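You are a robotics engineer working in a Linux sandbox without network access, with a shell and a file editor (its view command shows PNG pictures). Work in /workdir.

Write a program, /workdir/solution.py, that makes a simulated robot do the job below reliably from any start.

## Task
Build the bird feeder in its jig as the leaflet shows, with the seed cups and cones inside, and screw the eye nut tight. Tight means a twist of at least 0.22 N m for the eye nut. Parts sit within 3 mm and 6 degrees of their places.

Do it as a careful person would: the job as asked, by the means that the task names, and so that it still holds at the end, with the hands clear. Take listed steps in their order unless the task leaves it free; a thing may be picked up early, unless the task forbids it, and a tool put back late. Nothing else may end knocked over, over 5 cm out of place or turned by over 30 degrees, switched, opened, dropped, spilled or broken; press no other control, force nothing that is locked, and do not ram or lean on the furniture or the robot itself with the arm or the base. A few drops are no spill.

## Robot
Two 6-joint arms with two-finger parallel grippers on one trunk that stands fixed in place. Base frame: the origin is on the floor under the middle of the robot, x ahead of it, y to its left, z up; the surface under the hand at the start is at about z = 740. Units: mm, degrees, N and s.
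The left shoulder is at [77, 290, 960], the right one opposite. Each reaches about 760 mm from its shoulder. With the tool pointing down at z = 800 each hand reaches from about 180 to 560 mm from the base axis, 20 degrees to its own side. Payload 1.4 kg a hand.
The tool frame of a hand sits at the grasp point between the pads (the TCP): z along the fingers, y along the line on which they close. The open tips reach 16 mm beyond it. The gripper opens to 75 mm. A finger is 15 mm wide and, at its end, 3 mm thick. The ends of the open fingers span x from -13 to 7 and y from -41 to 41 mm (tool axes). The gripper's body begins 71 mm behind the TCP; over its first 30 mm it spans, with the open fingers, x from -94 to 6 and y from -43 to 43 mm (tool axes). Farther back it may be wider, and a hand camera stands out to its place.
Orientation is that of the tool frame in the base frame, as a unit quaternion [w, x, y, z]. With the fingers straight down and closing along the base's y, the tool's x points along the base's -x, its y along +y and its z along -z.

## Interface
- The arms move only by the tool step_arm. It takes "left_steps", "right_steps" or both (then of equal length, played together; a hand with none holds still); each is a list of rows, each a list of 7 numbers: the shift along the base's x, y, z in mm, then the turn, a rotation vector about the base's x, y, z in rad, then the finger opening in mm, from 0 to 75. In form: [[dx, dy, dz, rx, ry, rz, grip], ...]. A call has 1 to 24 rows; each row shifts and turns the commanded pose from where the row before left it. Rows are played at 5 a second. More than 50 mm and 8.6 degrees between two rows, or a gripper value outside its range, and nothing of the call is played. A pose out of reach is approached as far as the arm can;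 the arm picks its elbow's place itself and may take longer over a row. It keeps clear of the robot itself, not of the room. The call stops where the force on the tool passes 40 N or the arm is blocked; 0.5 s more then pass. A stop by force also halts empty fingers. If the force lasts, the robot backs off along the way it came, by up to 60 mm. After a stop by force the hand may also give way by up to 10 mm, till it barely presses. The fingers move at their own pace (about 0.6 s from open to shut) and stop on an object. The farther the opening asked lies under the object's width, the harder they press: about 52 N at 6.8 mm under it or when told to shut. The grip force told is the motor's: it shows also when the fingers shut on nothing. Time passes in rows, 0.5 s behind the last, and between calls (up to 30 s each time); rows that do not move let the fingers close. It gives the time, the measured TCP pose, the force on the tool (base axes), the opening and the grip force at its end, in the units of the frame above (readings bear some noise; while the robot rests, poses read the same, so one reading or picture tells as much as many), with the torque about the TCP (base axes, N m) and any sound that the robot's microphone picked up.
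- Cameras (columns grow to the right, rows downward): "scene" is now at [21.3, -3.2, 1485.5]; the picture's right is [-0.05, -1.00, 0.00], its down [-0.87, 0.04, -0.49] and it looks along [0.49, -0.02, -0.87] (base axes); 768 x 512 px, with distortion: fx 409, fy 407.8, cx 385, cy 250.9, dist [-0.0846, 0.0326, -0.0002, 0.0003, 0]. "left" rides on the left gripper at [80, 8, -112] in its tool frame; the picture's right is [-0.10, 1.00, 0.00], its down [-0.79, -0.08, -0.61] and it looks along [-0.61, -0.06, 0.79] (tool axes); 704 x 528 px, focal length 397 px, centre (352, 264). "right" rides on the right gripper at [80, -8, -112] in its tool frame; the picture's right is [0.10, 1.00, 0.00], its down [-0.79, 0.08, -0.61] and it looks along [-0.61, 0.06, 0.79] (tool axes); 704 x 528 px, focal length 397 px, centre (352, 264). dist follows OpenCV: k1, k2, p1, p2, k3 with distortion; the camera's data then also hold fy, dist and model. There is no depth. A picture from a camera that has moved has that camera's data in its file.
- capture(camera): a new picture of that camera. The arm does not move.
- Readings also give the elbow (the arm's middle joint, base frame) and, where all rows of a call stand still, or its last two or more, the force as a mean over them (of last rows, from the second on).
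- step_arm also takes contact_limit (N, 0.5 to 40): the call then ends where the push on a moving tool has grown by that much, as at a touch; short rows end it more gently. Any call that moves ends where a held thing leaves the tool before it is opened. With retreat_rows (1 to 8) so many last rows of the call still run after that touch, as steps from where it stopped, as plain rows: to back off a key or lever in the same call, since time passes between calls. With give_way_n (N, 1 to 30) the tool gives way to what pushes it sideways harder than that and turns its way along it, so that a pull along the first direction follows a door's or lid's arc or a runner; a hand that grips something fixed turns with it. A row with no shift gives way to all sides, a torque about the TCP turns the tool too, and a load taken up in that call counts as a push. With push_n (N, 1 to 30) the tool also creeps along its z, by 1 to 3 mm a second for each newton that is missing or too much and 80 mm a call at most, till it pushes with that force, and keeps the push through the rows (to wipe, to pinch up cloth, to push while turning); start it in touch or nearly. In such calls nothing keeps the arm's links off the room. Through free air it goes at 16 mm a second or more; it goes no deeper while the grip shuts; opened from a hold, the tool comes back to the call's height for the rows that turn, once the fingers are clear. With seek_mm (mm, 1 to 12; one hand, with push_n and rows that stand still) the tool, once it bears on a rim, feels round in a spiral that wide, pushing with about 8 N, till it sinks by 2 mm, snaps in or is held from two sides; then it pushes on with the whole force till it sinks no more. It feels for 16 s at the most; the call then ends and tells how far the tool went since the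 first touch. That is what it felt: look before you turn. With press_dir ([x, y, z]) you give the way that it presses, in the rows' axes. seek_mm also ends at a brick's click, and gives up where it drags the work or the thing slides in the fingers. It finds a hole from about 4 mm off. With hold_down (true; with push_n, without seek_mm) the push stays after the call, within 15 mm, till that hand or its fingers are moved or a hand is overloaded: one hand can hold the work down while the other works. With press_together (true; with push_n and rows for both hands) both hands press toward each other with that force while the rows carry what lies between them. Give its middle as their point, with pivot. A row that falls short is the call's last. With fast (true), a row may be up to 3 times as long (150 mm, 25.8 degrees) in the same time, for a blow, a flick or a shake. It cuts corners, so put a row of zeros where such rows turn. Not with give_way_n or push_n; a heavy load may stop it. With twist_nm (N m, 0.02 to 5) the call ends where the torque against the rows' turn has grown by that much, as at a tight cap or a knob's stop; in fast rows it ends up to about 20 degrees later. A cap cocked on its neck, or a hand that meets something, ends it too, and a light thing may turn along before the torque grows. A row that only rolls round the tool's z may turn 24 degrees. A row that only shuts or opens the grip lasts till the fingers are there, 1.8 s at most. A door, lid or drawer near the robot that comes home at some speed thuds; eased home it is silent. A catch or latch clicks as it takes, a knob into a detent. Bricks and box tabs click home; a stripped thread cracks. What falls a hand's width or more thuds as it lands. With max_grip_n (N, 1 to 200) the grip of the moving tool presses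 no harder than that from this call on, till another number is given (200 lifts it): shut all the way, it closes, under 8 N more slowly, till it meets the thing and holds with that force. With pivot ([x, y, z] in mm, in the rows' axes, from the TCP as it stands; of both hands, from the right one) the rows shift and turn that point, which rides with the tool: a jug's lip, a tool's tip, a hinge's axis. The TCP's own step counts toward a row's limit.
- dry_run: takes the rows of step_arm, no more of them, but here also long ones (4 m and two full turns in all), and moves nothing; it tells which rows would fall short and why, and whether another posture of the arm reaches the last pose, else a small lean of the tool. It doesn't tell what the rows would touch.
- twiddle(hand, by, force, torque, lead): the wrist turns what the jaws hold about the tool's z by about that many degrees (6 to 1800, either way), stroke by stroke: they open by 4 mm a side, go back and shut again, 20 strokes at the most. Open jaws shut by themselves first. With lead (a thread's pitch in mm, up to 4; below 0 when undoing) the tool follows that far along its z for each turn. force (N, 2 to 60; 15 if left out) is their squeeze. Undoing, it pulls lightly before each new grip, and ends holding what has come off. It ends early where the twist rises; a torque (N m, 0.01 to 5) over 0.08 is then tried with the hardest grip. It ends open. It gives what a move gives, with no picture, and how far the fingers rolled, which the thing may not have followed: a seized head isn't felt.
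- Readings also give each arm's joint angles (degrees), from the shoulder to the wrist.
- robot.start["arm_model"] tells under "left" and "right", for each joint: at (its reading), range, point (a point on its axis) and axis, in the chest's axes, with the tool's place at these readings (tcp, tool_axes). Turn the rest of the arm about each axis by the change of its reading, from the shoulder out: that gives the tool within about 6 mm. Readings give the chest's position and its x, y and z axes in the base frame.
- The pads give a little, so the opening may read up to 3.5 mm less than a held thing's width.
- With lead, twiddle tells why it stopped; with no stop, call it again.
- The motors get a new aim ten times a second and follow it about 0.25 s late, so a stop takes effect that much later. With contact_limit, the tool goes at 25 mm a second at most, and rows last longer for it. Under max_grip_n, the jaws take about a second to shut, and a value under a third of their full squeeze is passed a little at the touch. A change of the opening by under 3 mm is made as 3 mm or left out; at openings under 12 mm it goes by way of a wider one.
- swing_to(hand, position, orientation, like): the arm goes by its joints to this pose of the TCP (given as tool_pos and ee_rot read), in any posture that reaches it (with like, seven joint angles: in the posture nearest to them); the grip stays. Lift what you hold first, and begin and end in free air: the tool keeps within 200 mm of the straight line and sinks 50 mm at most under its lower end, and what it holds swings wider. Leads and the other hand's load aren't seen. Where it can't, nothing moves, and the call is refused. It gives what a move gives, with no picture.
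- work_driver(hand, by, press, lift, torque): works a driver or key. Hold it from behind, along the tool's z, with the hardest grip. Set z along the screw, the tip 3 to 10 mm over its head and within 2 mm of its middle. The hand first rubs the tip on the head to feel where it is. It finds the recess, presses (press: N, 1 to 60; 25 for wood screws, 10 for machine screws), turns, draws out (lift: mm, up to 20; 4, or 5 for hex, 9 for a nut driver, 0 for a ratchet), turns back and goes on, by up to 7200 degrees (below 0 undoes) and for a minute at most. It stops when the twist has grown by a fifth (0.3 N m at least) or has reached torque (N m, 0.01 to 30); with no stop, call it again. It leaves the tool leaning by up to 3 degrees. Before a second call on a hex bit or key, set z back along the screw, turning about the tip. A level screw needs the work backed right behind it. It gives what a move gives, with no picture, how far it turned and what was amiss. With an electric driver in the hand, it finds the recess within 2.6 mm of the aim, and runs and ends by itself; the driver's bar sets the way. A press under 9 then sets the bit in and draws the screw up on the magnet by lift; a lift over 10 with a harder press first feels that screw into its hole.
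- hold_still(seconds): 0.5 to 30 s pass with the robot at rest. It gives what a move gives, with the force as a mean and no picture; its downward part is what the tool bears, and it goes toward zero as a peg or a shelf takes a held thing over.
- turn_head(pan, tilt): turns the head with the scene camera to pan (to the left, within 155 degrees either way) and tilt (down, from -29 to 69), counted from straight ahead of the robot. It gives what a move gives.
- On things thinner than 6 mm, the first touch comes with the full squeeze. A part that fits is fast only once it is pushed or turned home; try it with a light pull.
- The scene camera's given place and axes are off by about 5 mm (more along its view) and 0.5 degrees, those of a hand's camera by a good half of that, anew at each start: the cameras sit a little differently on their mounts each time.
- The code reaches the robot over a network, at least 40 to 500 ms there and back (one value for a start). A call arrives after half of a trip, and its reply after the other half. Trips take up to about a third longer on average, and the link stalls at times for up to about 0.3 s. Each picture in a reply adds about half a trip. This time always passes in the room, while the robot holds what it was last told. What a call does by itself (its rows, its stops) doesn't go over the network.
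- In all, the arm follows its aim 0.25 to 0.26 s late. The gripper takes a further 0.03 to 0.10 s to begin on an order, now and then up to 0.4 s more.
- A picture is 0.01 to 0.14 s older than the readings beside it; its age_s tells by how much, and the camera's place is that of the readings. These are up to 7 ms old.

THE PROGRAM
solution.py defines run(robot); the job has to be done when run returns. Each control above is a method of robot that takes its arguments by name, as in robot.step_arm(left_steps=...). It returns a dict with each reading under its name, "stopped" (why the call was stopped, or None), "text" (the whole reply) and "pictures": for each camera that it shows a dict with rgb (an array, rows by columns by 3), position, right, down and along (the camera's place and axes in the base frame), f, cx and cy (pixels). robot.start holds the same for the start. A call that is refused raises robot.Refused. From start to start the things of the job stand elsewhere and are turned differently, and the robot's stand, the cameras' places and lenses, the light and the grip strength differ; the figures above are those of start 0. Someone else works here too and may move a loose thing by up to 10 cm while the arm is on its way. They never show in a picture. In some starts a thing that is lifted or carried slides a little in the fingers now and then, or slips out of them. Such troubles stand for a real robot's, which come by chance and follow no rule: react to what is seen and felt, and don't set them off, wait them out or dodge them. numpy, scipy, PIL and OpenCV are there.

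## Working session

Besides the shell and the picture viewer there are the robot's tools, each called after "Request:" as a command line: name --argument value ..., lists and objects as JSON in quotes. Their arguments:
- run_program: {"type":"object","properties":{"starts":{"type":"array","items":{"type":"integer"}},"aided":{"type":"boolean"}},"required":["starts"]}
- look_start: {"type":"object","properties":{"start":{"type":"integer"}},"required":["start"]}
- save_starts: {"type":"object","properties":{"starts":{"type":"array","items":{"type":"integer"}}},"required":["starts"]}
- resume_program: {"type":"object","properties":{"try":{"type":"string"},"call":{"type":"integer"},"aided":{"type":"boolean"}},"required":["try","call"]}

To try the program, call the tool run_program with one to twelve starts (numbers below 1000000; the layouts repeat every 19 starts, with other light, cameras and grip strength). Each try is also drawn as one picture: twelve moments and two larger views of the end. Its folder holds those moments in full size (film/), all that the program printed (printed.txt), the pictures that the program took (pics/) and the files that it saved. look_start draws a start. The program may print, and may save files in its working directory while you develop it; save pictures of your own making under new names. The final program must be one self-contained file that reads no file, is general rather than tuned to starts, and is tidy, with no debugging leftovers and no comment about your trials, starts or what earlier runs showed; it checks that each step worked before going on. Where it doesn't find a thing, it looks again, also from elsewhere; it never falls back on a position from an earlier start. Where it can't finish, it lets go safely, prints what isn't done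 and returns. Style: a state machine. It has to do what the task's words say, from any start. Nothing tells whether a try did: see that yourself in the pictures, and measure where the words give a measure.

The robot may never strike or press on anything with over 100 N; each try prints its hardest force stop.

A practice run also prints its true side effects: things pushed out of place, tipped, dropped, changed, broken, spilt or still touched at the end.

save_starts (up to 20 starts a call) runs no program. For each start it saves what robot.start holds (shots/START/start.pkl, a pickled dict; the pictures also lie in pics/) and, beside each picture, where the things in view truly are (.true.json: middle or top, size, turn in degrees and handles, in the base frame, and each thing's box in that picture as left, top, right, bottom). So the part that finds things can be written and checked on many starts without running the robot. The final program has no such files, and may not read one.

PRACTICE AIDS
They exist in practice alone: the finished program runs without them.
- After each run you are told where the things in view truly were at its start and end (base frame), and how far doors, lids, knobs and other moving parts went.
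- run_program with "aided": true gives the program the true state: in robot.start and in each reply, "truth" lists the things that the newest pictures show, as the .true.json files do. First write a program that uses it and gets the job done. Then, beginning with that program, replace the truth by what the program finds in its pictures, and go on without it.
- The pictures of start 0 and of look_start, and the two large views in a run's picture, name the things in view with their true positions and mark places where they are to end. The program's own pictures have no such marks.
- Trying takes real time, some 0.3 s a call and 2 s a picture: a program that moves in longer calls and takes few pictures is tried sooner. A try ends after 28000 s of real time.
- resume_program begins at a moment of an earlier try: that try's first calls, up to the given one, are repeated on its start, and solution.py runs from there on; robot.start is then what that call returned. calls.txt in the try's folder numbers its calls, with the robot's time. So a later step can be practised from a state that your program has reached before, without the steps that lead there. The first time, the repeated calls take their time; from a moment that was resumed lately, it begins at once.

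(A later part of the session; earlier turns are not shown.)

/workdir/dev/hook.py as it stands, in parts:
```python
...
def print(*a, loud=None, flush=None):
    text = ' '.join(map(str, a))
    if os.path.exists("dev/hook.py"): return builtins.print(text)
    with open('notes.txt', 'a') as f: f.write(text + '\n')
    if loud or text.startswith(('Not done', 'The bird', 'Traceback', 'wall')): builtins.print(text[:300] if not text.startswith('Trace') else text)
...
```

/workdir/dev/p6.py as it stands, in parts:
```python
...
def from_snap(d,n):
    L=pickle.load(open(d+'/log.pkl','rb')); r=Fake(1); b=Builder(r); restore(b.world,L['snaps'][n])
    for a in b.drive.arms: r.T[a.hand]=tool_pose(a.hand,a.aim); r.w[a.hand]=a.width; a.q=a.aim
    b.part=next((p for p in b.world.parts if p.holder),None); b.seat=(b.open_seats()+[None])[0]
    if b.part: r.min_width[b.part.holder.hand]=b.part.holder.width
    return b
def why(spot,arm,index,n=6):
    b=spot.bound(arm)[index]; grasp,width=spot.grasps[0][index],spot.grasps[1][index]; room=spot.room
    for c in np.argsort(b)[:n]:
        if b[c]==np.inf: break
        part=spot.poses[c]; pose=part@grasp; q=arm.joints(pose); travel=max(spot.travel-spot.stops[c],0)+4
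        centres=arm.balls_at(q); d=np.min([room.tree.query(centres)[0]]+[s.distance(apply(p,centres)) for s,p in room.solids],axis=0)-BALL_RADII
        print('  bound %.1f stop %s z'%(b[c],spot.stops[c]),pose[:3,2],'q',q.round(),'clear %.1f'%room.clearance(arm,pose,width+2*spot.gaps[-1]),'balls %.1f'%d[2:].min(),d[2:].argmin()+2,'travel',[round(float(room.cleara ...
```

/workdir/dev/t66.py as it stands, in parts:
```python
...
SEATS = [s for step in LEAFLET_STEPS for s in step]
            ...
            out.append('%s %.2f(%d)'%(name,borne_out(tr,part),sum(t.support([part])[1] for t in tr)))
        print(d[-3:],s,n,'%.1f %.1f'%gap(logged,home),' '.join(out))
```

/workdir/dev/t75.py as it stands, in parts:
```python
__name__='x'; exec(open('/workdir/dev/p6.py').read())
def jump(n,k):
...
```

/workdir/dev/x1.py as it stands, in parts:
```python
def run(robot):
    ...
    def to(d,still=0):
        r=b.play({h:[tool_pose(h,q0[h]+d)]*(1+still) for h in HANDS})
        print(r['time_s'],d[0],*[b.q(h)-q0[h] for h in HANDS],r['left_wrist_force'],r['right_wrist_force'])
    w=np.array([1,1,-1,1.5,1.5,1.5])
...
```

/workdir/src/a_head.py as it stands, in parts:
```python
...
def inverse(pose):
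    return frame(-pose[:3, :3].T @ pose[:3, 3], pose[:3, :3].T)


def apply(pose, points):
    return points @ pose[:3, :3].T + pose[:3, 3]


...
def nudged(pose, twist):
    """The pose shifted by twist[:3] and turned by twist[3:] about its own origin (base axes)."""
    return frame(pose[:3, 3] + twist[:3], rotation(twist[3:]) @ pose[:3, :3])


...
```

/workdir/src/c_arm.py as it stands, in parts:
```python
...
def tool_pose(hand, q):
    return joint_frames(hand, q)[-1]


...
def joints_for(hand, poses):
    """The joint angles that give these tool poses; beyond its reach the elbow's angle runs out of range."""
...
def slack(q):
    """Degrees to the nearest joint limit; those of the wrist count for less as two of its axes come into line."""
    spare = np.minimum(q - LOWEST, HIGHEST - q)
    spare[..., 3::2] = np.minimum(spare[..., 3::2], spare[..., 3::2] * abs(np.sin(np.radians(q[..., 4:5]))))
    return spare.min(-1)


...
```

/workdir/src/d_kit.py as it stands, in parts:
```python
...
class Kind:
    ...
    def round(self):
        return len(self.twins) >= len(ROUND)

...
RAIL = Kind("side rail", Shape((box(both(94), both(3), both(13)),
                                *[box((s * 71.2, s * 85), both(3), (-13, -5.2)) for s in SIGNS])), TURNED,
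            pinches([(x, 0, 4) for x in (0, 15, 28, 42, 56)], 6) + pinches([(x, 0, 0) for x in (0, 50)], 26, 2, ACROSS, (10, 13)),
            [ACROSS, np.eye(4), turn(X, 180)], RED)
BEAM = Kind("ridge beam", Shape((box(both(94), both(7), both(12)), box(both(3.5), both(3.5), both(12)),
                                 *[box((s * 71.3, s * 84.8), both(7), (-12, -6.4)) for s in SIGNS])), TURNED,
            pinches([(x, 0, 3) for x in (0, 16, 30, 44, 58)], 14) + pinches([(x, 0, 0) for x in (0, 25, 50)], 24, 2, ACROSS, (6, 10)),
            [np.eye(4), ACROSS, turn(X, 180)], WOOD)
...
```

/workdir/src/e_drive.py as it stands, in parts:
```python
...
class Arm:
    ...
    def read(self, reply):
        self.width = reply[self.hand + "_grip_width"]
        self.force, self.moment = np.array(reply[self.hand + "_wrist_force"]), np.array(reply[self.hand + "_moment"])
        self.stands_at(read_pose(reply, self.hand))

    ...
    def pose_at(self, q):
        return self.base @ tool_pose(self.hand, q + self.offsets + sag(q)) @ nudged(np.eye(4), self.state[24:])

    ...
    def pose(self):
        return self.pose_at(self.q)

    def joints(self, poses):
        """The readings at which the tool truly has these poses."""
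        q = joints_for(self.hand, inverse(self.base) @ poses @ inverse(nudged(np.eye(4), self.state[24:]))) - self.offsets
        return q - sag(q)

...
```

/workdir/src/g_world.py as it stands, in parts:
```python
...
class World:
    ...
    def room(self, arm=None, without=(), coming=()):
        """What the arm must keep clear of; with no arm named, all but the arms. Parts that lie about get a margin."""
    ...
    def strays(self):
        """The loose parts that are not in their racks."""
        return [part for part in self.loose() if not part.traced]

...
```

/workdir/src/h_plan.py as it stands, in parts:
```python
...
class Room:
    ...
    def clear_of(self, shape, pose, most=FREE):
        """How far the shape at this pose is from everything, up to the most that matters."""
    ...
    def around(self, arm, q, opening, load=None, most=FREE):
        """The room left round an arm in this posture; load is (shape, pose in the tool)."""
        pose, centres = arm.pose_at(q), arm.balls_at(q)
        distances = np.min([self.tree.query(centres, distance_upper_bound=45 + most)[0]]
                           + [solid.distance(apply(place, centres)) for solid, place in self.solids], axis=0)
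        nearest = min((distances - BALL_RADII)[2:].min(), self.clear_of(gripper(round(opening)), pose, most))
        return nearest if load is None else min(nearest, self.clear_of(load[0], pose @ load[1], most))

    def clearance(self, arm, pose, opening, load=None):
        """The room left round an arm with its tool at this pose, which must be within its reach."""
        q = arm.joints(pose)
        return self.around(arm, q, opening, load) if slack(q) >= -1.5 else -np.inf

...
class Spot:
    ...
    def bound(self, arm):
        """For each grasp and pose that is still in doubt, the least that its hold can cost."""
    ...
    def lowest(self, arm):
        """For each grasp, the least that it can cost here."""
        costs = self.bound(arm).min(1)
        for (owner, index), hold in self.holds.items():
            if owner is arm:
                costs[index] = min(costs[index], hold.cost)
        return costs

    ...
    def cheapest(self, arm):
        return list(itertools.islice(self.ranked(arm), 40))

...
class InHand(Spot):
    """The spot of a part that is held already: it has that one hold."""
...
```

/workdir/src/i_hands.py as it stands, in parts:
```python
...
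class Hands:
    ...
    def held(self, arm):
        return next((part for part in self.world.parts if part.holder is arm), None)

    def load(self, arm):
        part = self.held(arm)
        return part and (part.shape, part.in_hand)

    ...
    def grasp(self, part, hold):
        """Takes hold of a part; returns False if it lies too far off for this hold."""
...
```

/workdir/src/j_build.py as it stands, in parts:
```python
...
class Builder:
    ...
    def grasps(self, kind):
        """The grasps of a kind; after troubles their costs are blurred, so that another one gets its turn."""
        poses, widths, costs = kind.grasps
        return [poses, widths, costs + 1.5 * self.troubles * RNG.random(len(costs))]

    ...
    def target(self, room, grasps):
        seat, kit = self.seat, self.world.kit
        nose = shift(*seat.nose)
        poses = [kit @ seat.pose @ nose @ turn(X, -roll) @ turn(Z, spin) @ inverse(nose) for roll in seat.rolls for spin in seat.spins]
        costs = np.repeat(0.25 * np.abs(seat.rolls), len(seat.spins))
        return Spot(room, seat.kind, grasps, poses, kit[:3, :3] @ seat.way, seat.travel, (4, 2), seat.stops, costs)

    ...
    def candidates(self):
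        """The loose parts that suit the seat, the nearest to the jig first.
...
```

```bash
cd /workdir && cat src/e_drive.py; cat dev/p2.py; cat dev/fake.py
```

```text
# ---------------------------------------------------------------- driving the arms

DEAD_BAND = np.array([0.14, 0.27, 0.32, 0.58, 0.52, 0.52])
STIFFNESS = np.array([6, 7.5, 7, 0.25, 0.2, 0.17])
QUIVER = DEAD_BAND * np.array([[1, 1, -1, 1, 1, 1], [-1, 1, -1, 1, -1, -1], [-1, -1, 1, -1, -1, -1], [1, -1, 1, -1, 1, 1]])


class Trouble(Exception):
    """A move could not be made, or did not end as it should."""


def nominal_mount(hand):
    """The hand's camera in the tool frame."""
    place = np.array([80.0, -8.0 * SIDE[hand], -112.0])
    along = unit(np.array([0, 0, -9.0]) - place)
    right = unit(np.cross(along, Z))
    return frame(place, np.array([right, np.cross(along, right), along]).T)


def sag(q):
    """Degrees by which the links give under their own weight, unseen by the motors."""
    upper, fore, wrist = np.moveaxis(np.radians(np.cumsum(q[..., 1:4], -1) - (0, FOREARM_BEND, 0)), -1, 0)
    roll = np.radians(q[..., 4] - 90)
    outer = (0.95 + 0.5 * np.cos(roll)) * np.sin(wrist)
    inner = outer + 4.3 * np.sin(fore)
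    torques = [0 * roll, inner + 6.5 * np.sin(upper), inner, outer, 0.5 * np.cos(wrist) * np.sin(roll), 0 * roll]
    return np.stack(torques, -1) * (0, 0.05, 0.07, 0.25, 0.67, 0)


def eased(count):
    """The share of a way that is done after each of so many rows, with a gentle start and end."""
    speed = np.minimum(np.minimum(np.arange(1, count + 1), np.arange(count, 0, -1)) / 3, 1)
    return np.cumsum(speed) / speed.sum()


class Arm:
    """One arm: its readings, and a Kalman filter for how far it truly stands from them.

    The filter holds the joints' offsets, their drift with posture and their play, and twists of the base and of the tool.
    """

    DRIFT = np.array([0.06, 0.06, 0.08, 0.13, 0.13, 0.13])
    PLAY = np.array([0.08, 0.06, 0.06, 0.07, 0.07, 0.06])
    BACKLASH = np.array([0.11, 0.06, 0.03, 0.03, 0.06, 0.04])
    WORK = shift(450, 0, 780)

    def __init__(self, hand, reply):
        self.hand, self.mount = hand, nominal_mount(hand)
        self.state = np.zeros(30)
        self.state[22] = np.radians(-0.8)
        self.cov = np.diag(np.r_[1, 1, 1.2, 2.2, 2.5, 2.2, self.DRIFT, self.PLAY, 9, 9, 4, np.radians([0.35, 0.6, 0.35]),
                                 1, 1, 1, np.radians([0.3] * 3)] ** 2)
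        self.q = self.aim = joints_for(hand, read_pose(reply, hand))
        self.told_mount = inverse(read_pose(reply, hand)) @ picture_pose(reply["pictures"][hand])
        self.grip, self.heading, self.aim_doubt, self.handicap = 75.0, np.zeros(6), 4.0, 0.0
        self.read(reply)

    def read(self, reply):
        self.width = reply[self.hand + "_grip_width"]
        self.force, self.moment = np.array(reply[self.hand + "_wrist_force"]), np.array(reply[self.hand + "_moment"])
        self.stands_at(read_pose(reply, self.hand))

    def stands_at(self, reading):
        q = joints_for(self.hand, reading)
        travel = np.linalg.norm(q - self.q)
        self.forget(slice(6, 12), np.exp(-travel / 60), self.DRIFT)
        self.heading = (self.heading + (q - self.q) / 0.2).clip(-1, 1)
        self.aim_doubt = min(self.aim_doubt + (travel / 20) ** 2, 4)
        self.q = q

    def forget(self, group, kept, size):
        self.state[group] *= kept
        self.cov[group] *= kept
        self.cov[:, group] *= kept
        self.cov[group, group] += np.diag((1 - kept ** 2) * size ** 2)

    @property
    def offsets(self):
        return self.state[:18].reshape(3, 6).sum(0) - self.BACKLASH * self.heading

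    @property
    def base(self):
        return nudged(self.WORK, self.state[18:24]) @ inverse(self.WORK)

    def pose_at(self, q):
        return self.base @ tool_pose(self.hand, q + self.offsets + sag(q)) @ nudged(np.eye(4), self.state[24:])

    def balls_at(self, q):
        return apply(self.base, ball_centres(self.hand, q + self.offsets + sag(q)))

    @property
    def pose(self):
        return self.pose_at(self.q)

    def joints(self, poses):
        """The readings at which the tool truly has these poses."""
        q = joints_for(self.hand, inverse(self.base) @ poses @ inverse(nudged(np.eye(4), self.state[24:]))) - self.offsets
        return q - sag(q)

    def strain(self, point, force):
        """How far the joints' aims must lie beyond them for this force (N) to act at the point."""
        rows = lever(point - self.pose[:3, 3]) @ jacobian(self.hand, self.q)
        return force @ rows[:3] * 0.18 / np.pi / STIFFNESS

    def camera(self):
        """The camera's pose, its covariance, and how it depends on the filter's state."""
        tool, joints = self.pose, jacobian(self.hand, self.q + self.offsets)
        camera = tool @ self.mount
        rows = lever(camera[:3, 3] - tool[:3, 3]) @ np.hstack(
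            [joints, joints, joints, lever(tool[:3, 3] - self.WORK[:3, 3]), np.kron(np.eye(2), tool[:3, :3])])
        return camera, rows @ self.cov @ rows.T + spread(0.12, 0.03), rows

    def learn(self, pose, cov):
        """Takes in where a picture has shown the camera to be."""
        camera, before, rows = self.camera()
        gain = self.cov @ rows.T @ np.linalg.inv(before)
        self.state += gain @ twist_between(camera, pose)
        self.cov -= gain @ (before - cov) @ gain.T


class Drive:
    """Sends the arms along paths of joint angles, and makes up for what the joints' friction holds back."""

    def __init__(self, robot):
        self.robot, self.time = robot, 0.0
        self.arms = [Arm(hand, robot.start) for hand in HANDS]

    def other(self, arm):
        return self.arms[1 - self.arms.index(arm)]

    def step(self, arm, twists, **options):
        rows = [[*map(float, twist), float(arm.grip)] for twist in twists]
        reply = self.robot.step_arm(**{arm.hand + "_steps": rows}, **options)
        self.time = reply["time_s"] - self.robot.start["time_s"]
        for each in self.arms:
            each.read(reply)
        return reply

    def play(self, arm, aims, **options):
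        """Gives the joints these aims, one a row."""
        aims = [within_limits(arm.hand, q) for q in aims]
        commands = [tool_pose(arm.hand, q) for q in (arm.aim, *aims)]
        twists = []
        for twist in map(twist_between, commands, commands[1:]):
            count = int(max(np.linalg.norm(twist[:3]) / 49, np.degrees(np.linalg.norm(twist[3:])) / 8.5)) + 1
            twists += [twist / count] * count
        arm.forget(slice(12, 18), 0.0, arm.PLAY)
        for first in range(0, len(twists), 24):
            reply = self.step(arm, twists[first:first + 24], **options)
            if reply["stopped"] or "out of reach" in reply["text"]:
                arm.aim, arm.aim_doubt = arm.q, 4.0
                raise Trouble(reply["stopped"] or "a pose was out of reach")
        arm.aim = aims[-1]

    def follow(self, arm, path, **options):
        """Plays a path of postures through free air, leading each joint by its dead band."""
        postures = np.vstack([arm.q, *path, path[-1]])
        leads = [arm.aim - arm.q]
        for change in np.diff(postures, axis=0):
            leads.append(np.where(abs(change) > 0.02, np.sign(change) * DEAD_BAND, leads[-1].clip(-DEAD_BAND, DEAD_BAND)))
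        self.play(arm, (postures + leads)[1:], **options)

    def sweep(self, arm, postures, pace=38.0):
        """Goes through the postures, on straight lines of the joints, with a gentle start and end."""
        corners = np.vstack([arm.q, *postures])
        fine = np.vstack([np.linspace(a, b, 40)[1:] for a, b in zip(corners, corners[1:])])
        tools = [tool_pose(arm.hand, q) for q in np.vstack([arm.q, fine])]
        spent = np.cumsum([max(mm / pace, degrees / 6.5, 1e-6) for mm, degrees in map(gap, tools, tools[1:])])
        times = eased(int(spent[-1]) + 4) * spent[-1]
        self.follow(arm, np.array([np.interp(times, np.r_[0, spent], np.r_[first, column])
                                   for first, column in zip(arm.q, fine.T)]).T)

    def line(self, arm, *goals, pace=5.0, **options):
        """Moves the tool through the goals on straight lines, by at most pace mm a row."""
        poses = []
        for start, goal in zip((arm.pose, *goals), goals):
            twist, (mm, degrees) = twist_between(start, goal), gap(start, goal)
            count = int(max(mm, 2 * degrees) / pace) + 1
            poses += [nudged(start, twist * (k + 1) / count) for k in range(count)]
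        self.follow(arm, arm.joints(np.array(poses)), **options)

    def glide(self, arm, goal, rows=2, strain=0.0, **options):
        """Moves the aims to the goal while they quiver less and less, so that friction holds no joint back."""
        end = arm.joints(goal) + strain
        sizes = np.r_[np.linspace(1.5, 1.2, rows + 2), 1.1, 1.0, 0.9, 0.8, 0.7, 0.5, 0, 0]
        shares = np.minimum(np.arange(1, len(sizes) + 1) / rows, 1)[:, None]
        self.play(arm, arm.aim + shares * (end - arm.aim) + sizes[:, None] * np.resize(QUIVER, (len(sizes), 6)), **options)

    def rub(self, arm, goals, strain):
        """Moves the quivering aims through the goals, one a row."""
        self.play(arm, arm.joints(np.array(goals)) + strain + 1.3 * np.resize(QUIVER, (len(goals), 6)))

    def settle(self, arm, goal, rows=2):
        """Glides to a goal in free air; where the joints then stand tells something of where their aims truly are."""
        self.glide(arm, goal, rows)
        if np.linalg.norm(arm.force) < 8:
            gain = arm.aim_doubt / (arm.aim_doubt + 1)
            arm.aim, arm.aim_doubt = arm.aim + gain * (arm.q - arm.aim), gain + 0.02

    def relax(self, arm):
        self.play(arm, [arm.q] * 2)

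    def set_grip(self, arm, opening, **options):
        arm.grip = float(np.clip(opening, 0, 75))
        self.step(arm, np.zeros((1, 6)), **options)
# offline check of the whole logic with perfect eyes: python3 dev/p2.py "[0,1]"
exec(open('/workdir/dev/all.py').read()); exec(open('/workdir/dev/fake.py').read()); exec(open('/workdir/dev/hook.py').read())
F={**pickle.load(open('dev/found_a.pkl','rb')),**pickle.load(open('dev/found_b.pkl','rb'))}
def flook(self,arms,part=None,hoped=()):
    self.refresh()
    if part: part.cov=spread(.1,.1)
    return True
World.sort_ends=lambda *a:True
World.look=flook; Fitting.tell=lambda *a:None
_note=note
def note(*a):
    if a[0] not in ('shut','nut','turned','tighten'): _note(*a)
_grasp=Hands.grasp
def fgrasp(self,part,hold):
    self.drive.robot.min_width[hold.arm.hand]=hold.width-1
    ok=_grasp(self,part,hold)
    if ok: part.grip(hold.arm,nudged(np.eye(4),RNG.normal(0,(1.3,.2,.9,.003,.02,.003)))@part.in_hand)
    return ok
Hands.grasp=fgrasp
_let=Hands.let_go
def flet(self,part,hold):
    self.drive.robot.min_width[hold.arm.hand]=0; return _let(self,part,hold)
Hands.let_go=flet
_seated=Fitting.seated; _rd=Screwing.run_down; EMPTY=-1
Screwing.run_down=lambda s:(_rd(s),setattr(s.nut,"pose",s.nut.pose@shift(z=-4)),s.height()>NUT_HOME+1)[2]; _ti=Screwing.tighten
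def ftighten(s):
    s.n=getattr(s,'n',0)+1; out=_ti(s); return [0.3] if s.n<4 else [0.5]
Screwing.tighten=ftighten
def fseated(self):
    self.part.pose=min((self.world.kit@self.seat.pose@t for t in self.part.kind.twins),key=lambda p:gap(p,self.part.pose)[1]); return _seated(self)
Fitting.seated=fseated; World.shows=lambda *a:True
Builder.survey=lambda self:self.choose
def setup(n):
    r=Fake(n%19); b=Builder(r); w=b.world; rng=np.random.default_rng(n); w.set_kit(shift(*JS[n%19]+rng.normal(0,4,2)*(n>18),778)); w.missing=[]
    for a in b.drive.arms:
        if n>18: a.state[:6]=rng.normal(0,(.6,.6,.7,2.2,1.8,1.8)); a.state[18:20]=rng.normal(0,6,2)
    for name,p in F[n%19+19]:
        k=KINDS[name]; w.parts.append(Part(k.shape,w.kit@p,spread(1,1),False,k))
    for a in b.drive.arms: b.hands.park(a); b.drive.set_grip(a,AJAR)
    return b
if __name__=='__main__':
  for n in eval(sys.argv[1]):
    t=time.time(); b=setup(n); print('=====',n,JS[n%19],flush=True); b.run(b.choose); print('open',len(b.open_seats()),'calls',b.robot.n,'sim %.0f'%b.robot.t,'cpu %.0f'%(time.time()-t),flush=True)
class Fake:
    class Refused(Exception): pass
    def __init__(s,n):
        s.start=pickle.load(open('/workdir/shots/%d/start.pkl'%n,'rb')); s.T={h:read_pose(s.start,h) for h in HANDS}; s.w={h:75. for h in HANDS}; s.t=0; s.n=0; s.min_width={h:0 for h in HANDS}
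    def reply(s):
        r={'stopped':None,'text':'','time_s':s.t}
        for h in HANDS:
            r[h+'_tool_pos']=s.T[h][:3,3].copy(); r[h+'_ee_rot']=np.roll(Rotation.from_matrix(s.T[h][:3,:3]).as_quat(),1); r[h+'_grip_width']=s.w[h]; r[h+'_wrist_force']=[0,0,0]; r[h+'_moment']=[0,0,0]
        return r
    def step_arm(s,left_steps=(),right_steps=(),**k):
        s.n+=1
        for h,rows in zip(HANDS,(left_steps,right_steps)):
            assert len(rows)<=24
            for r in rows:
                r=np.array(r); assert np.linalg.norm(r[:3])<=50 and np.degrees(np.linalg.norm(r[3:6]))<=8.6,r
                s.T[h]=nudged(s.T[h],r[:6]); s.w[h]=max(r[6],s.min_width[h]); s.t+=.2
                if slack(joints_for(h,s.T[h]))<-1: print('   FAKE: out of reach',joints_for(h,s.T[h]))
        s.t+=.6
        return s.reply()
    def turn_head(s,**k): return s.reply()
def fake_world(n):
    r=Fake(n); d=Drive(r); w=World(r,d); w.set_kit(shift(*JS[n%19],778)); return r,d,w,Hands(d,w)
```

```bash
cd /workdir && cat > dev/t80.py <<'EOF'
exec(open('/workdir/dev/p6.py').read())
d='runs/028_start165'
L=pickle.load(open(d+'/log.pkl','rb'))
b=from_snap(d,473); arm=b.part.holder; w=b.world; room=w.room(arm)
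T=tool_pose(arm.hand,arm.aim)
for n,name,k,r in L['calls']:
    if n in (474,475):
        for row in k['right_steps']:
            T=nudged(T,np.array(row[:6])); q=joints_for(arm.hand,T); P=arm.pose_at(q)@b.part.in_hand
            ends=apply(inverse(w.kit)@P,np.array([[-94.,0,0],[94,0,0]]))
            print(n,ends.round().ravel(),'%.1f %.1f'%(room.clear_of(BEAM.shape,P,60),room.around(arm,q,13,None,40)))
        print(r['text'][:100].replace('\n',' | '), r['right_grasp_force'], r['right_moment'])
for n,name,k,r in L['calls']:
    if 470<n<492 and name=='step_arm': print(n,r['right_grip_width'],r['right_grasp_force'],r['right_wrist_force'],r['right_moment'])
print('--- 153')
d='runs/028_start153'
for n in (362,385,468):
    b=from_snap(d,n); part=b.part; arms=b.drive.arms; room=b.world.room(None,[part]); held=InHand(part,arms); t=b.target(room,held.grasps)
    print(n,inverse(part.in_hand)[:3,3], t.need); why(t,part.holder,0)
EOF
python3 dev/t80.py
```

```text
474 [ 150. -421.   28.  -20. -343.   42.] 39.0 35.4
474 [ 152. -421.   51.  -19. -343.   66.] 58.4 40.0
474 [ 151. -422.   87.  -20. -344.  102.] 60.0 40.0
474 [ 153. -404.  105.  -22. -336.  123.] 56.6 40.0
474 [ 159. -375.  100.  -21. -326.  124.] 37.9 40.0
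474 [ 163. -345.  101.  -20. -316.  129.] 34.0 40.0
474 [ 165. -316.  102.  -19. -305.  135.] 32.1 40.0
474 [ 166. -286.  104.  -18. -295.  140.] 31.5 40.0
474 [ 164. -256.  107.  -18. -285.  145.] 32.3 40.0
474 [ 160. -226.  110.  -17. -274.  151.] 35.3 40.0
474 [ 155. -196.  115.  -16. -263.  156.] 40.3 40.0
474 [ 147. -167.  120.  -15. -252.  162.] 47.3 40.0
474 [ 138. -139.  126.  -15. -241.  167.] 56.3 40.0
474 [ 126. -111.  133.  -14. -229.  173.] 57.6 40.0
474 [ 113.  -84.  140.  -14. -217.  178.] 40.5 40.0
474 [  98.  -58.  149.  -14. -204.  184.] 41.2 40.0
474 [  82.  -34.  158.  -15. -191.  189.] 49.5 40.0
474 [  65.  -10.  168.  -16. -178.  195.] 50.1 40.0
474 [  46.   12.  179.  -18. -164.  201.] 27.6 40.0
474 [  25.   33.  191.  -20. -149.  207.] 36.1 40.0
474 [   4.   52.  203.  -23. -134.  213.] 47.4 40.0
474 [ -18.   69.  216.  -26. -118.  219.] 58.8 40.0
474 [ -22.   84.  212.  -20. -104.  211.] 53.8 40.0
474 [ -2.  91. 192.  -4. -97. 193.] 34.7 40.0
time_s: 984.6 | left_tool_pos: [320.7, 46.8, 908.6] | left_ee_rot: [0.322, -0.301, 0.868, -0.23] | left_wr 50.2 [-0.32, 0.09, -0.01]
475 [  4.  95. 183.   2. -93. 183.] 25.0 39.5
475 [  4.  95. 183.   2. -93. 183.] 25.0 39.5
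time_s: 985.6 | left_tool_pos: [320.7, 46.8, 908.5] | left_ee_rot: [0.322, -0.301, 0.868, -0.23] | left_wr 51.0 [-0.3, 0.04, -0.01]
471 13.3 51.0 [-1.8, 0.0, -0.1] [0.02, 0.01, 0.02]
472 13.3 51.7 [0.1, -0.6, -1.5] [-0.05, 0.0, 0.02]
474 13.0 50.2 [-4.5, -4.0, -1.3] [-0.32, 0.09, -0.01]
475 12.8 51.0 [-2.3, -4.9, 0.3] [-0.3, 0.04, -0.01]
476 12.8 51.3 [-0.6, -4.0, 0.5] [-0.32, 0.03, 0.0]
479 12.8 51.3 [-2.3, -3.3, 1.1] [-0.29, 0.05, 0.01]
480 12.8 50.6 [-0.7, -4.0, 0.8] [-0.36, 0.02, -0.02]
483 12.8 51.0 [0.5, -3.7, 0.5] [-0.35, 0.04, 0.0]
484 12.4 50.9 [-1.3, 12.7, 10.2] [-0.4, -0.3, 0.31]
486 12.4 51.1 [0.9, 3.5, 2.3] [-0.07, -0.01, 0.05]
487 12.4 50.8 [0.4, 3.3, 2.6] [-0.12, 0.0, 0.08]
488 12.2 50.6 [-1.2, -0.1, -1.3] [0.08, -0.05, 0.05]
489 12.2 51.4 [-3.7, -1.2, -1.4] [0.01, -0.02, -0.05]
--- 153
362 [-3.32 -0.2  14.21] -0.7
385 [ 1.41 -0.12 15.69] -0.7
468 [ 0.7  -0.13 15.5 ] -0.7
```

```bash
cd /workdir && cat src/c_arm.py; cat > dev/t80.py <<'EOF'
exec(open('/workdir/dev/p6.py').read())
d='runs/028_start153'
for n in (362,385,468):
    b=from_snap(d,n); part=b.part; arms=b.drive.arms; room=b.world.room(None,[part]); held=InHand(part,arms); t=b.target(room,held.grasps)
    arm=part.holder
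    tools=t.poses@held.grasps[0][0]
    print(n, SEATS.index(b.seat)); 
    for T in tools: q=arm.joints(T); print(T[:3,3],T[:3,2],q,slack(q), room.clearance(arm,T,7), t.bound(arm))
EOF
python3 dev/t80.py
```

```text
# ---------------------------------------------------------------- the arms' geometry

UPPER_ARM, FOREARM, FOREARM_BEND, WRIST_LINK = 264.0, 252.24, 13.76, 74.0
TCP_FROM_WRIST = np.array([44.0, 0.0, 166.3])
LOWEST = np.array([-140.0, -80.0, 23.0, -85.0, 8.0, -114.0])
HIGHEST = np.array([165.0, 110.0, 165.0, 85.0, 172.0, 114.0])
PARKED = np.array([[-32.0, 2, 99, 69, 90, -30], [-40, -5, 95, 69, 90, -30], [-15, -10, 105, 69, 90, -15]])
SIDE = {"left": -1, "right": 1}
AJAR, EMPTY = 14, 1.5


def arm_base(hand):
    return np.array([60.0, -300.0 * SIDE[hand], 960.1])


def joint_frames(hand, q):
    """The frame behind each joint, and last that of the tool."""
    side = SIDE[hand]
    steps = (frame(arm_base(hand)) @ turn(Z, side * q[0]),
             shift(20) @ turn(Y, q[1]),
             shift(z=UPPER_ARM) @ turn(Y, q[2] - FOREARM_BEND),
             shift(z=FOREARM) @ turn(Y, q[3] + FOREARM_BEND),
             shift(z=WRIST_LINK) @ turn(X, side * (q[4] - 90)),
             turn(Z, side * q[5]),
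             frame(TCP_FROM_WRIST))
    return np.array(list(itertools.accumulate(steps, np.matmul)))


def tool_pose(hand, q):
    return joint_frames(hand, q)[-1]


def jacobian(hand, q):
    """The tool's twist for one degree of each joint."""
    frames = joint_frames(hand, q)
    axes = frames[range(6), :3, (2, 1, 1, 1, 0, 2)] * np.array([SIDE[hand], 1, 1, 1, SIDE[hand], SIDE[hand]])[:, None]
    return np.vstack([np.cross(axes, frames[6, :3, 3] - frames[:6, :3, 3]).T, axes.T]) * np.pi / 180


def joints_for(hand, poses):
    """The joint angles that give these tool poses; beyond its reach the elbow's angle runs out of range."""
    side, axes = SIDE[hand], poses[..., :3, :3]
    wrist = poses[..., :3, 3] - axes @ TCP_FROM_WRIST - arm_base(hand)
    yaw = np.arctan2(wrist[..., 1], wrist[..., 0])
    cos, sin = np.cos(yaw)[..., None], np.sin(yaw)[..., None]
    ahead, across = cos * axes[..., 0, :] + sin * axes[..., 1, :], cos * axes[..., 1, :] - sin * axes[..., 0, :]
    pitch = np.arctan2(ahead[..., 2], axes[..., 2, 2]) % (2 * np.pi)
    out = np.hypot(wrist[..., 0], wrist[..., 1]) - 20 - WRIST_LINK * np.sin(pitch)
    up = wrist[..., 2] - WRIST_LINK * np.cos(pitch)
    fold = (out ** 2 + up ** 2 - UPPER_ARM ** 2 - FOREARM ** 2) / (2 * UPPER_ARM * FOREARM)
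    elbow = np.arccos(fold.clip(-1, 1))
    shoulder = np.arctan2(out, up) - np.arctan2(FOREARM * np.sin(elbow), UPPER_ARM + FOREARM * np.cos(elbow))
    q = np.degrees(np.stack([side * yaw, shoulder, elbow, pitch - shoulder - elbow,
                             -side * np.arcsin(across[..., 2].clip(-1, 1)),
                             side * np.arctan2(across[..., 0], across[..., 1])], -1))
    q[..., 2] -= 100 * np.maximum(fold - 1, 0)
    return q + (0, 0, FOREARM_BEND, -FOREARM_BEND, 90, 0)


def slack(q):
    """Degrees to the nearest joint limit; those of the wrist count for less as two of its axes come into line."""
    spare = np.minimum(q - LOWEST, HIGHEST - q)
    spare[..., 3::2] = np.minimum(spare[..., 3::2], spare[..., 3::2] * abs(np.sin(np.radians(q[..., 4:5]))))
    return spare.min(-1)


def within_limits(hand, q):
    """The posture within the joints' limits that brings the tool nearest to where this one would."""
    low, high, weights = LOWEST - 1.8, HIGHEST + 1.8, np.repeat((1, 90), 3)
    nearest = q.clip(low, high)
    for _ in range(4 * (nearest != q).any()):
        rows = jacobian(hand, nearest) * weights[:, None] * ((low < nearest) & (nearest < high))
        error = twist_between(tool_pose(hand, nearest), tool_pose(hand, q)) * weights
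        nearest = (nearest + np.linalg.solve(rows.T @ rows + 0.1 * np.eye(6), rows.T @ error)).clip(low, high)
    return nearest


def read_pose(reply, hand):
    return frame(reply[hand + "_tool_pos"], Rotation.from_quat(np.roll(reply[hand + "_ee_rot"], -1)).as_matrix())


def picture_pose(picture):
    axes = Rotation.from_matrix(np.array([picture[k] for k in ("right", "down", "along")]).T).as_matrix()
    return frame(picture["position"], axes)


FINGER = ((16.1, -2.7, 5.1, 0.1, 2.6), (14.1, -6.0, 5.6, 0, 3.0), (-2.1, -20.9, 5.7, 0.2, 5.8), (-11.9, -30.0, 5.8, 0.9, 7.6),
          (-26.0, -42.2, 5.8, 1.7, 13.4), (-34.5, -52.9, 5.9, 2.8, 19.5), (-44.2, -66.6, 5.9, 4.6, 28.6))


def finger(sign, opening):
    """The pieces of one finger, from its cross-sections: z, back, front, inner face, outer face."""
    return [Convex([(x, sign * (opening / 2 + y), z) for z, back, front, *faces in pair for x in (back, front) for y in faces])
            for pair in zip(FINGER, FINGER[1:])]


PALM = [box((-97, 9), both(48), (-104, -68)), box((-94, 6), both(45), (-68, -56)), rod(32, (-200, -104), shift(-44), 10)]
HAND_CAMERA = [box((-20, 80), both(14), (-129, -114)),
               Convex(apply(shift(80, 0, -112) @ turn(Y, -38), box(both(14), both(23), (-24, 2)).corners))]


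@lru_cache(None)
def gripper(opening, camera=True):
    ends = [box(xs, sign * (opening / 2 + np.array(ys)), zs) for sign in (-1, 1)
            for xs, ys, zs in (((-9.5, 6), (0, 3), (4, 16)), ((-91, 6), (4.6, 30), (-56, -44)))]
    return Shape(*finger(-1, opening), *finger(1, opening), *ends, *PALM, *HAND_CAMERA * camera, spacing=3)


BALLS = ([(1, (0, 0, z), 45) for z in (90, 150, 210)] + [(2, (0, 0, 0), 60)]
         + [(2, (-58 * (1 - k), 0, 14 + 238 * k), 44) for k in np.linspace(0, 1, 7)]
         + [(3, (0, 0, 50), 42), (3, (-55, 0, WRIST_LINK), 42), (4, (0, 0, 0), 40)])
BALL_LINKS, BALL_PLACES, BALL_RADII = (np.array(column) for column in zip(*BALLS))


@lru_cache(None)
def robot_stand(pad=0, front=0):
    """The stand with the arms' feet, grown by a pad, and at its front by another."""
    return Shape(box((-70, 166 + front), both(425 + pad), (760, 860 + pad / 2)), rod(45 + pad, (860, 1560), shift(-40)),
                 *[rod(50 + pad, (860, 1010), shift(*arm_base(hand)[:2])) for hand in HANDS])


def ball_centres(hand, q):
    """The middles of the balls that stand for the arm's links."""
    frames = joint_frames(hand, q)[BALL_LINKS]
    return np.einsum("nij,nj->ni", frames[:, :3, :3], BALL_PLACES) + frames[:, :3, 3]
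362 10
[551.4  -25.69 809.41] [-0.    0.33 -0.94] [ 26.54  79.64 -11.98  79.17  71.87 -61.52] -34.98359072079816 -inf [[inf inf inf inf]]
[550.98 -19.06 809.41] [ 0.   -0.33 -0.94] [ 29.56  80.33 -43.    96.88 105.77 121.48] -65.99634195870425 -inf [[inf inf inf inf]]
[551.4  -25.69 813.41] [-0.    0.33 -0.94] [ 26.53  79.23 -12.55  79.58  71.87 -61.53] -35.553080636055206 -inf [[inf inf inf inf]]
[550.98 -19.06 813.41] [ 0.   -0.33 -0.94] [ 29.55  79.94 -43.56  97.27 105.77 121.47] -66.56152784491339 -inf [[inf inf inf inf]]
385 10
[551.3  -20.97 810.89] [-0.01 -0.   -1.  ] [ 32.38  80.69 -47.53  86.89  89.31 -57.57] -70.53206096433934 -inf [[inf inf inf inf]]
[551.07 -23.79 810.89] [ 0.01  0.   -1.  ] [ 24.53  79.89  -7.17  86.73  89.22 114.58] -30.168307414525085 -inf [[inf inf inf inf]]
[551.3  -20.97 814.89] [-0.01 -0.   -1.  ] [ 32.38  80.31 -48.08  87.28  89.31 -57.58] -71.07936767958455 -inf [[inf inf inf inf]]
[551.07 -23.79 814.89] [ 0.01  0.   -1.  ] [ 24.52  79.48  -7.72  87.14  89.22 114.58] -30.717972369721206 -inf [[inf inf inf inf]]
468 10
[551.31 -21.68 810.7 ] [-0.04  0.01 -1.  ] [ 24.14  80.16 -15.6   88.64  88.02 114.37] -38.601553516196816 -inf [[inf inf inf inf]]
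[551.06 -23.08 810.7 ] [ 0.04 -0.01 -1.  ] [ 32.53  80.59 -38.33  84.75  91.07 -57.23] -61.33109825758838 -inf [[inf inf inf inf]]
[551.31 -21.68 814.7 ] [-0.04  0.01 -1.  ] [ 24.14  79.76 -16.15  89.04  88.02 114.37] -39.147930097037474 -inf [[inf inf inf inf]]
[551.06 -23.08 814.7 ] [ 0.04 -0.01 -1.  ] [ 32.52  80.2  -38.88  85.13  91.07 -57.23] -61.87605496698624 -inf [[inf inf inf inf]]
```

```bash
cd /workdir && for s in 025_start115 026_start134 023_start96; do grep -hE "(take|fit|hand_over|set_down) side rail" runs/$s/*.txt | cut -c1-170 | head -6; done; cat > dev/t80.py <<'EOF'
exec(open('/workdir/dev/p6.py').read())
d='runs/028_start153'
b=from_snap(d,351); w=b.world; arms=b.drive.arms; b.seat=SEATS[10]
print(w.kit[:3,3],[ (a.state[:6],a.state[18:21]) for a in arms])
parts=b.candidates(); room=w.room(None,[parts[0],*w.strays()])
t=b.target(room,b.grasps(RAIL))
for arm in arms:
    lo=t.lowest(arm); print(arm.hand,np.isfinite(lo).sum())
    for c,h in t.cheapest(arm)[:14]: print('  %.1f'%c,'w',h.width,h.grasp[:3,3],h.pose[:3,2],h.pose[:3,1],'stop',h.stop,arm.joints(h.pose).round())
t=b.target(room,b.grasps(RAIL))
for arm in arms:
    lo=t.lowest(arm)
    for i in np.argsort(lo)[:8]:
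        print(arm.hand,i,t.grasps[1][i],t.grasps[0][i][:3,3]); why(t,arm,i,1)
EOF
python3 dev/t80.py
```

```text
[489.09 -22.58 778.  ] [(array([-0.43,  0.24, -0.06, -2.49, -1.1 ,  1.65]), array([-14.17,   3.22,   5.51])), (array([ 0.21,  0.33, -1.04, -1.88,  0.5 , -0.21]), array([-16.18,   0.73,   2.8 ]))]
left 242
right 240
left 616 6 [61.85  0.    5.87]
  bound 2.5 stop 0 z [ 0.   -0.87 -0.5 ] q [ 16.  65.  59.  34.  34. -62.] clear -5.9 balls 48.3 12 travel [-5.9, -5.6, -4.8] False
left 667 6 [64.91  0.    8.57]
  bound 2.5 stop 0 z [ 0.   -0.87 -0.5 ] q [ 16.  64.  59.  34.  34. -63.] clear -5.7 balls 48.1 12 travel [-5.7, -4.8, -4.7] False
left 566 6 [57.25  0.    1.83]
  bound 2.5 stop 0 z [ 0.   -0.87 -0.5 ] q [ 17.  65.  59.  33.  34. -61.] clear -6.0 balls 48.7 12 travel [-6.0, -6.0, -5.8] False
left 516 6 [50.91  0.    8.57]
  bound 2.5 stop 0 z [ 0.   -0.87 -0.5 ] q [ 17.  65.  58.  33.  35. -60.] clear -6.0 balls 49.2 12 travel [-5.9, -5.9, -5.7] False
left 462 6 [47.85  0.    5.87]
  bound 2.5 stop 0 z [ 0.   -0.87 -0.5 ] q [ 18.  65.  58.  32.  35. -60.] clear -6.0 balls 49.5 12 travel [-6.0, -5.8, -6.0] False
left 410 6 [43.25  0.    1.83]
  bound 2.6 stop 0 z [ 0.   -0.87 -0.5 ] q [ 18.  66.  58.  31.  35. -59.] clear -7.8 balls 49.9 12 travel [-7.8, -6.0, -5.9] False
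left 367 6 [36.91  0.    8.57]
  bound 2.6 stop 0 z [ 0.   -0.87 -0.5 ] q [ 19.  66.  57.  31.  35. -58.] clear -9.9 balls 50.4 12 travel [-9.9, -6.5, -5.9] False
left 321 6 [33.85  0.    5.87]
  bound 2.6 stop 0 z [ 0.   -0.87 -0.5 ] q [ 19.  66.  57.  31.  35. -57.] clear -12.2 balls 48.9 13 travel [-12.2, -9.8, -6.4] False
right 660 6 [60.57  0.   12.91]
  bound 2.3 stop 0 z [-0.    0.5  -0.87] q [ 11.  67.  50.  59.  60. 102.] clear -4.8 balls 42.4 12 travel [-4.8, -4.8, -4.7] False
right 662 6 [62.04  0.   11.98]
  bound 2.3 stop 0 z [-0.    0.64 -0.77] q [  8.  68.  54.  54.  50. 101.] clear -2.8 balls 42.1 12 travel [-2.6, -3.0, -3.8] False
right 609 6 [57.87  0.    9.85]
  bound 2.3 stop 0 z [-0.    0.5  -0.87] q [ 11.  68.  49.  59.  60. 103.] clear -6.0 balls 42.5 12 travel [-6.0, -6.0, -4.9] False
right 611 6 [58.86  0.    9.43]
  bound 2.3 stop 0 z [-0.    0.64 -0.77] q [  9.  69.  54.  53.  50. 101.] clear -2.9 balls 42.2 12 travel [-3.5, -4.5, -4.6] False
right 559 6 [53.83  0.    5.25]
  bound 2.3 stop 0 z [-0.    0.5  -0.87] q [ 11.  68.  49.  58.  60. 103.] clear -5.7 balls 42.6 12 travel [-5.7, -5.7, -5.8] False
right 564 6 [57.61  0.    2.08]
  bound 2.3 stop 0 z [-0.    0.77 -0.64] q [ 13.  65.  53.  49.  41. -70.] clear -7.2 balls 43.9 12 travel [-7.2, -6.0, -6.0] False
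right 561 6 [54.08  0.    5.61]
  bound 2.4 stop 0 z [-0.    0.64 -0.77] q [  9.  69.  54.  52.  50. 102.] clear -4.4 balls 42.4 12 travel [-4.3, -4.3, -4.8] False
right 614 6 [61.43  0.    6.86]
  bound 2.4 stop 0 z [-0.    0.77 -0.64] q [ 13.  64.  53.  50.  41. -70.] clear -5.9 balls 43.7 12 travel [-5.9, -6.0, -5.9] False
```

```bash
cd /workdir && ls runs/026_start134 runs/025_start115 | head -20; grep -hE "for 1[01] " runs/026_start134/printed.txt runs/025_start115/printed.txt runs/028_start165/notes.txt runs/028_start148/notes.txt runs/027_start146/notes.txt runs/027_start141/notes.txt runs/027_start147/notes.txt| cut -c1-170 | head -40; cat > dev/t80.py <<'EOF'
exec(open('/workdir/dev/p6.py').read())
d='runs/028_start153'
b=from_snap(d,351); w=b.world; arms=b.drive.arms; b.seat=SEATS[10]
parts=b.candidates(); room=w.room(None,[parts[0],*w.strays()])
for rolls in ((0,),(-5,),(5,),(-10,),(10,)):
  b.seat.rolls=rolls; b.seat.stops=(0,4,7)
  t=b.target(room,b.grasps(RAIL)); out=[]
  for arm in arms:
    B=t.bound(arm)
    for i,c in zip(*np.nonzero(np.isfinite(B))):
        pose=t.poses[c]@t.grasps[0][i]; out.append((room.clearance(arm,pose,t.grasps[1][i]+4),arm.hand,t.stops[c],t.grasps[1][i],t.grasps[0][i][:3,3].round(),pose[:3,2].round(2),round(slack(arm.joints(pose)))))
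  out.sort(key=lambda o:-o[0]); print(rolls,len(out))
  for o in out[:7]: print('  %.1f'%o[0],*o[1:])
EOF
python3 dev/t80.py
```

```text
runs/025_start115:
pics
printed.txt
solution.py

runs/026_start134:
calls.txt
film
film.png
log.pkl
pics
printed.txt
solution.py
   == take side rail [  40 -255   -7] for 10 call 365 cost 14.3 right g [ 3.9  0.  13.2] z [ 0.3 -0.  -0.9] [ 0.   0.3 -0.9] stop 0 sl 56 RELAY 3s
   -- set_down side rail [  38 -255   25] for 10 call 376 cost 13.2 right g [-3.6 -0.  12.9] z [ 0.3  0.  -0.9] [-0.   0.3 -0.9] stop 0 sl 56 RELAY 2s
   == take side rail [-176  -30  -17] for 10 call 388 cost 8.4 left g [ 8.2  0.  11.3] z [-0.  -0.6 -0.8] [-0.  -0.6 -0.8] stop 0 sl 15  0s
   -- fit side rail [-177  -32   12] for 10 call 400 cost 6.1 left g [-6.6 -0.3 11.9] z [-0.  -0.6 -0.8] [-0.  -0.6 -0.8] stop 0 sl 15  0s
   == take side rail [  40 -305   -7] for 11 call 427 cost 2.8 right g [18.3  0.   9.2] z [ 0.3 -0.  -0.9] [ 0.   0.3 -0.9] stop 0 sl 39  2s
   -- fit side rail [  43 -305   27] for 11 call 436 cost 1.4 right g [-20.6  -0.    8.9] z [ 0.3  0.  -0.9] [ 0.   0.3 -0.9] stop 0 sl 38  0s
   == take side rail [  40 -255   -7] for 10 call 377 cost 4.8 right g [-4.1  0.   8.5] z [ 0.5  0.  -0.9] [-0.   0.5 -0.9] stop 0 sl 24  1s
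   -- fit side rail [  39 -255   26] for 10 call 387 cost 3.4 right g [-3.8  0.1  5.5] z [ 0.5  0.  -0.9] [ 0.   0.6 -0.8] stop 0 sl 30  0s
   -- fit side rail [ 59 -29 128] for 10 call 392 cost 3.8 right g [-4.1 -0.   6.9] z [ 0.   0.6 -0.8] [-0.   0.5 -0.9] stop 0 sl 23  0s
   == take side rail [  40 -305   -7] for 11 call 417 cost 2.6 right g [18.3  0.   9.2] z [ 0.3  0.  -0.9] [-0.   0.3 -0.9] stop 0 sl 45  2s
   -- fit side rail [  40 -305   25] for 11 call 427 cost 1.2 right g [-19.4  -0.    9.2] z [ 0.3  0.  -0.9] [-0.   0.3 -0.9] stop 0 sl 45  0s
   == take side rail [  40 -255   -7] for 10 call 349 cost 14.5 right g [-3.9  0.  13.2] z [ 0.3 -0.  -0.9] [ 0.   0.3 -0.9] stop 0 sl 56 RELAY 4s
   -- set_down side rail [  40 -255   25] for 10 call 360 cost 13.3 right g [-4.9 -0.1 12.2] z [ 0.3  0.  -0.9] [-0.   0.3 -0.9] stop 0 sl 33 RELAY 2s
   == take side rail [-177 -195  -17] for 10 call 371 cost 8.4 left g [ 8.2  0.  11.3] z [-0.  -0.6 -0.8] [-0.  -0.6 -0.8] stop 0 sl 15  0s
   -- fit side rail [-176 -194   14] for 10 call 384 cost 5.4 left g [-10.3   0.3   9.7] z [-0.  -0.6 -0.8] [ 0.  -0.7 -0.8] stop 0 sl 20  0s
   == take side rail [  40 -305   -7] for 11 call 411 cost 2.8 right g [18.3  0.   9.2] z [ 0.3 -0.  -0.9] [ 0.   0.3 -0.9] stop 0 sl 38  1s
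   -- fit side rail [  40 -306   26] for 11 call 420 cost 1.5 right g [-17.4  -0.    9.7] z [ 0.3  0.  -0.9] [-0.   0.3 -0.9] stop 0 sl 38  0s
   == take side rail [  40 -255   -7] for 10 call 380 cost 4.9 right g [4.1 0.  8.5] z [ 0.5  0.  -0.9] [-0.   0.5 -0.9] stop 0 sl 20  2s
   -- fit side rail [  40 -255   29] for 10 call 389 cost 3.9 right g [-1.1  0.3  6.9] z [ 0.5  0.  -0.9] [ 0.   0.5 -0.9] stop 0 sl 22  0s
   == take side rail [  40 -305   -7] for 11 call 415 cost 2.6 right g [18.3  0.   9.2] z [ 0.3  0.  -0.9] [-0.   0.3 -0.9] stop 0 sl 42  2s
   -- fit side rail [  41 -305   28] for 11 call 424 cost 1.3 right g [-16.2   0.2   7.9] z [ 0.3  0.  -0.9] [ 0.   0.3 -0.9] stop 0 sl 43  0s
   == take side rail [  40 -255   -7] for 10 call 386 cost 4.8 right g [4.1 0.  8.5] z [ 0.5 -0.  -0.9] [ 0.   0.5 -0.9] stop 0 sl 21  2s
   -- fit side rail [  44 -255   27] for 10 call 395 cost 3.7 right g [-3.8  0.  10.2] z [ 0.5  0.  -0.9] [ 0.   0.5 -0.9] stop 0 sl 20  0s
   == take side rail [  40 -305   -7] for 11 call 416 cost 2.6 right g [18.3  0.   9.2] z [ 0.3 -0.  -0.9] [ 0.   0.3 -0.9] stop 0 sl 41  1s
   -- fit side rail [  41 -305   28] for 11 call 425 cost 1.1 right g [-19.    0.1   9.4] z [ 0.3 -0.  -0.9] [-0.   0.3 -0.9] stop 0 sl 41  0s
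(0,) 1198
  -2.0 right 7 6 [-5.  0.  8.] [-0.    0.64 -0.77] 8
  -2.0 right 7 6 [5. 0. 8.] [-0.    0.64 -0.77] 8
  -2.1 right 0 6 [-2.  0.  2.] [-0.    0.64 -0.77] 9
  -2.1 right 0 6 [2. 0. 2.] [-0.    0.64 -0.77] 9
  -2.1 right 7 6 [-2.  0.  2.] [-0.    0.64 -0.77] 8
  -2.1 right 7 6 [2. 0. 2.] [-0.    0.64 -0.77] 8
  -2.5 right 7 6 [10.  0.  7.] [-0.    0.77 -0.64] 22
(-5,) 1235
  -2.3 right 0 6 [22.  0.  6.] [-0.05  0.87 -0.5 ] 21
  -2.3 right 4 6 [19.  0.  9.] [-0.05  0.87 -0.5 ] 21
  -2.4 right 4 6 [22.  0.  6.] [-0.05  0.87 -0.5 ] 21
  -2.4 right 7 6 [22.  0.  6.] [-0.05  0.87 -0.5 ] 20
  -2.4 left 7 6 [19.  0.  9.] [-0.04 -0.87 -0.5 ] 11
  -2.5 left 0 6 [33.  0.  9.] [-0.04 -0.87 -0.5 ] 6
  -2.5 left 0 6 [27.  0.  2.] [-0.04 -0.87 -0.5 ] 10
(5,) 1062
  0.4 right 0 6 [-2.  0.  3.] [ 0.07  0.5  -0.86] 13
  0.4 right 0 6 [2. 0. 3.] [ 0.07  0.5  -0.86] 13
  0.2 right 7 6 [-2.  0.  3.] [ 0.07  0.5  -0.86] 11
  0.2 right 7 6 [2. 0. 3.] [ 0.07  0.5  -0.86] 11
  0.2 right 4 6 [-2.  0.  3.] [ 0.07  0.5  -0.86] 12
  0.2 right 4 6 [2. 0. 3.] [ 0.07  0.5  -0.86] 12
  0.1 left 7 6 [10.  0.  8.] [ 0.07 -0.64 -0.76] 5
(-10,) 987
  -2.7 right 4 6 [63.  0. 11.] [-0.11  0.77 -0.63] 7
  -2.8 left 4 6 [63.  0. 11.] [-0.11 -0.77 -0.63] 5
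  -2.9 right 0 6 [63.  0. 11.] [-0.11  0.77 -0.63] 7
  -3.0 left 7 6 [60.  0.  9.] [-0.11 -0.77 -0.63] 4
  -3.0 right 7 6 [63.  0. 11.] [-0.11  0.77 -0.63] 7
  -3.0 right 7 6 [60.  0.  9.] [-0.11  0.77 -0.63] 8
  -3.1 left 0 6 [63.  0. 11.] [-0.11 -0.77 -0.63] 5
(10,) 1267
  -2.8 right 0 6 [62.  0. 12.] [ 0.13  0.64 -0.75] 10
  -2.9 left 0 6 [62.  0. 12.] [ 0.14 -0.64 -0.75] 6
  -2.9 left 7 6 [62.  0. 12.] [ 0.14 -0.64 -0.75] 6
  -2.9 left 4 6 [62.  0. 12.] [ 0.14 -0.64 -0.75] 6
  -2.9 right 7 6 [62.  0. 12.] [ 0.13  0.64 -0.75] 10
  -2.9 left 7 6 [63.  0. 11.] [ 0.11 -0.77 -0.63] 5
  -3.0 right 7 6 [63.  0. 11.] [ 0.11  0.77 -0.63] 9
```

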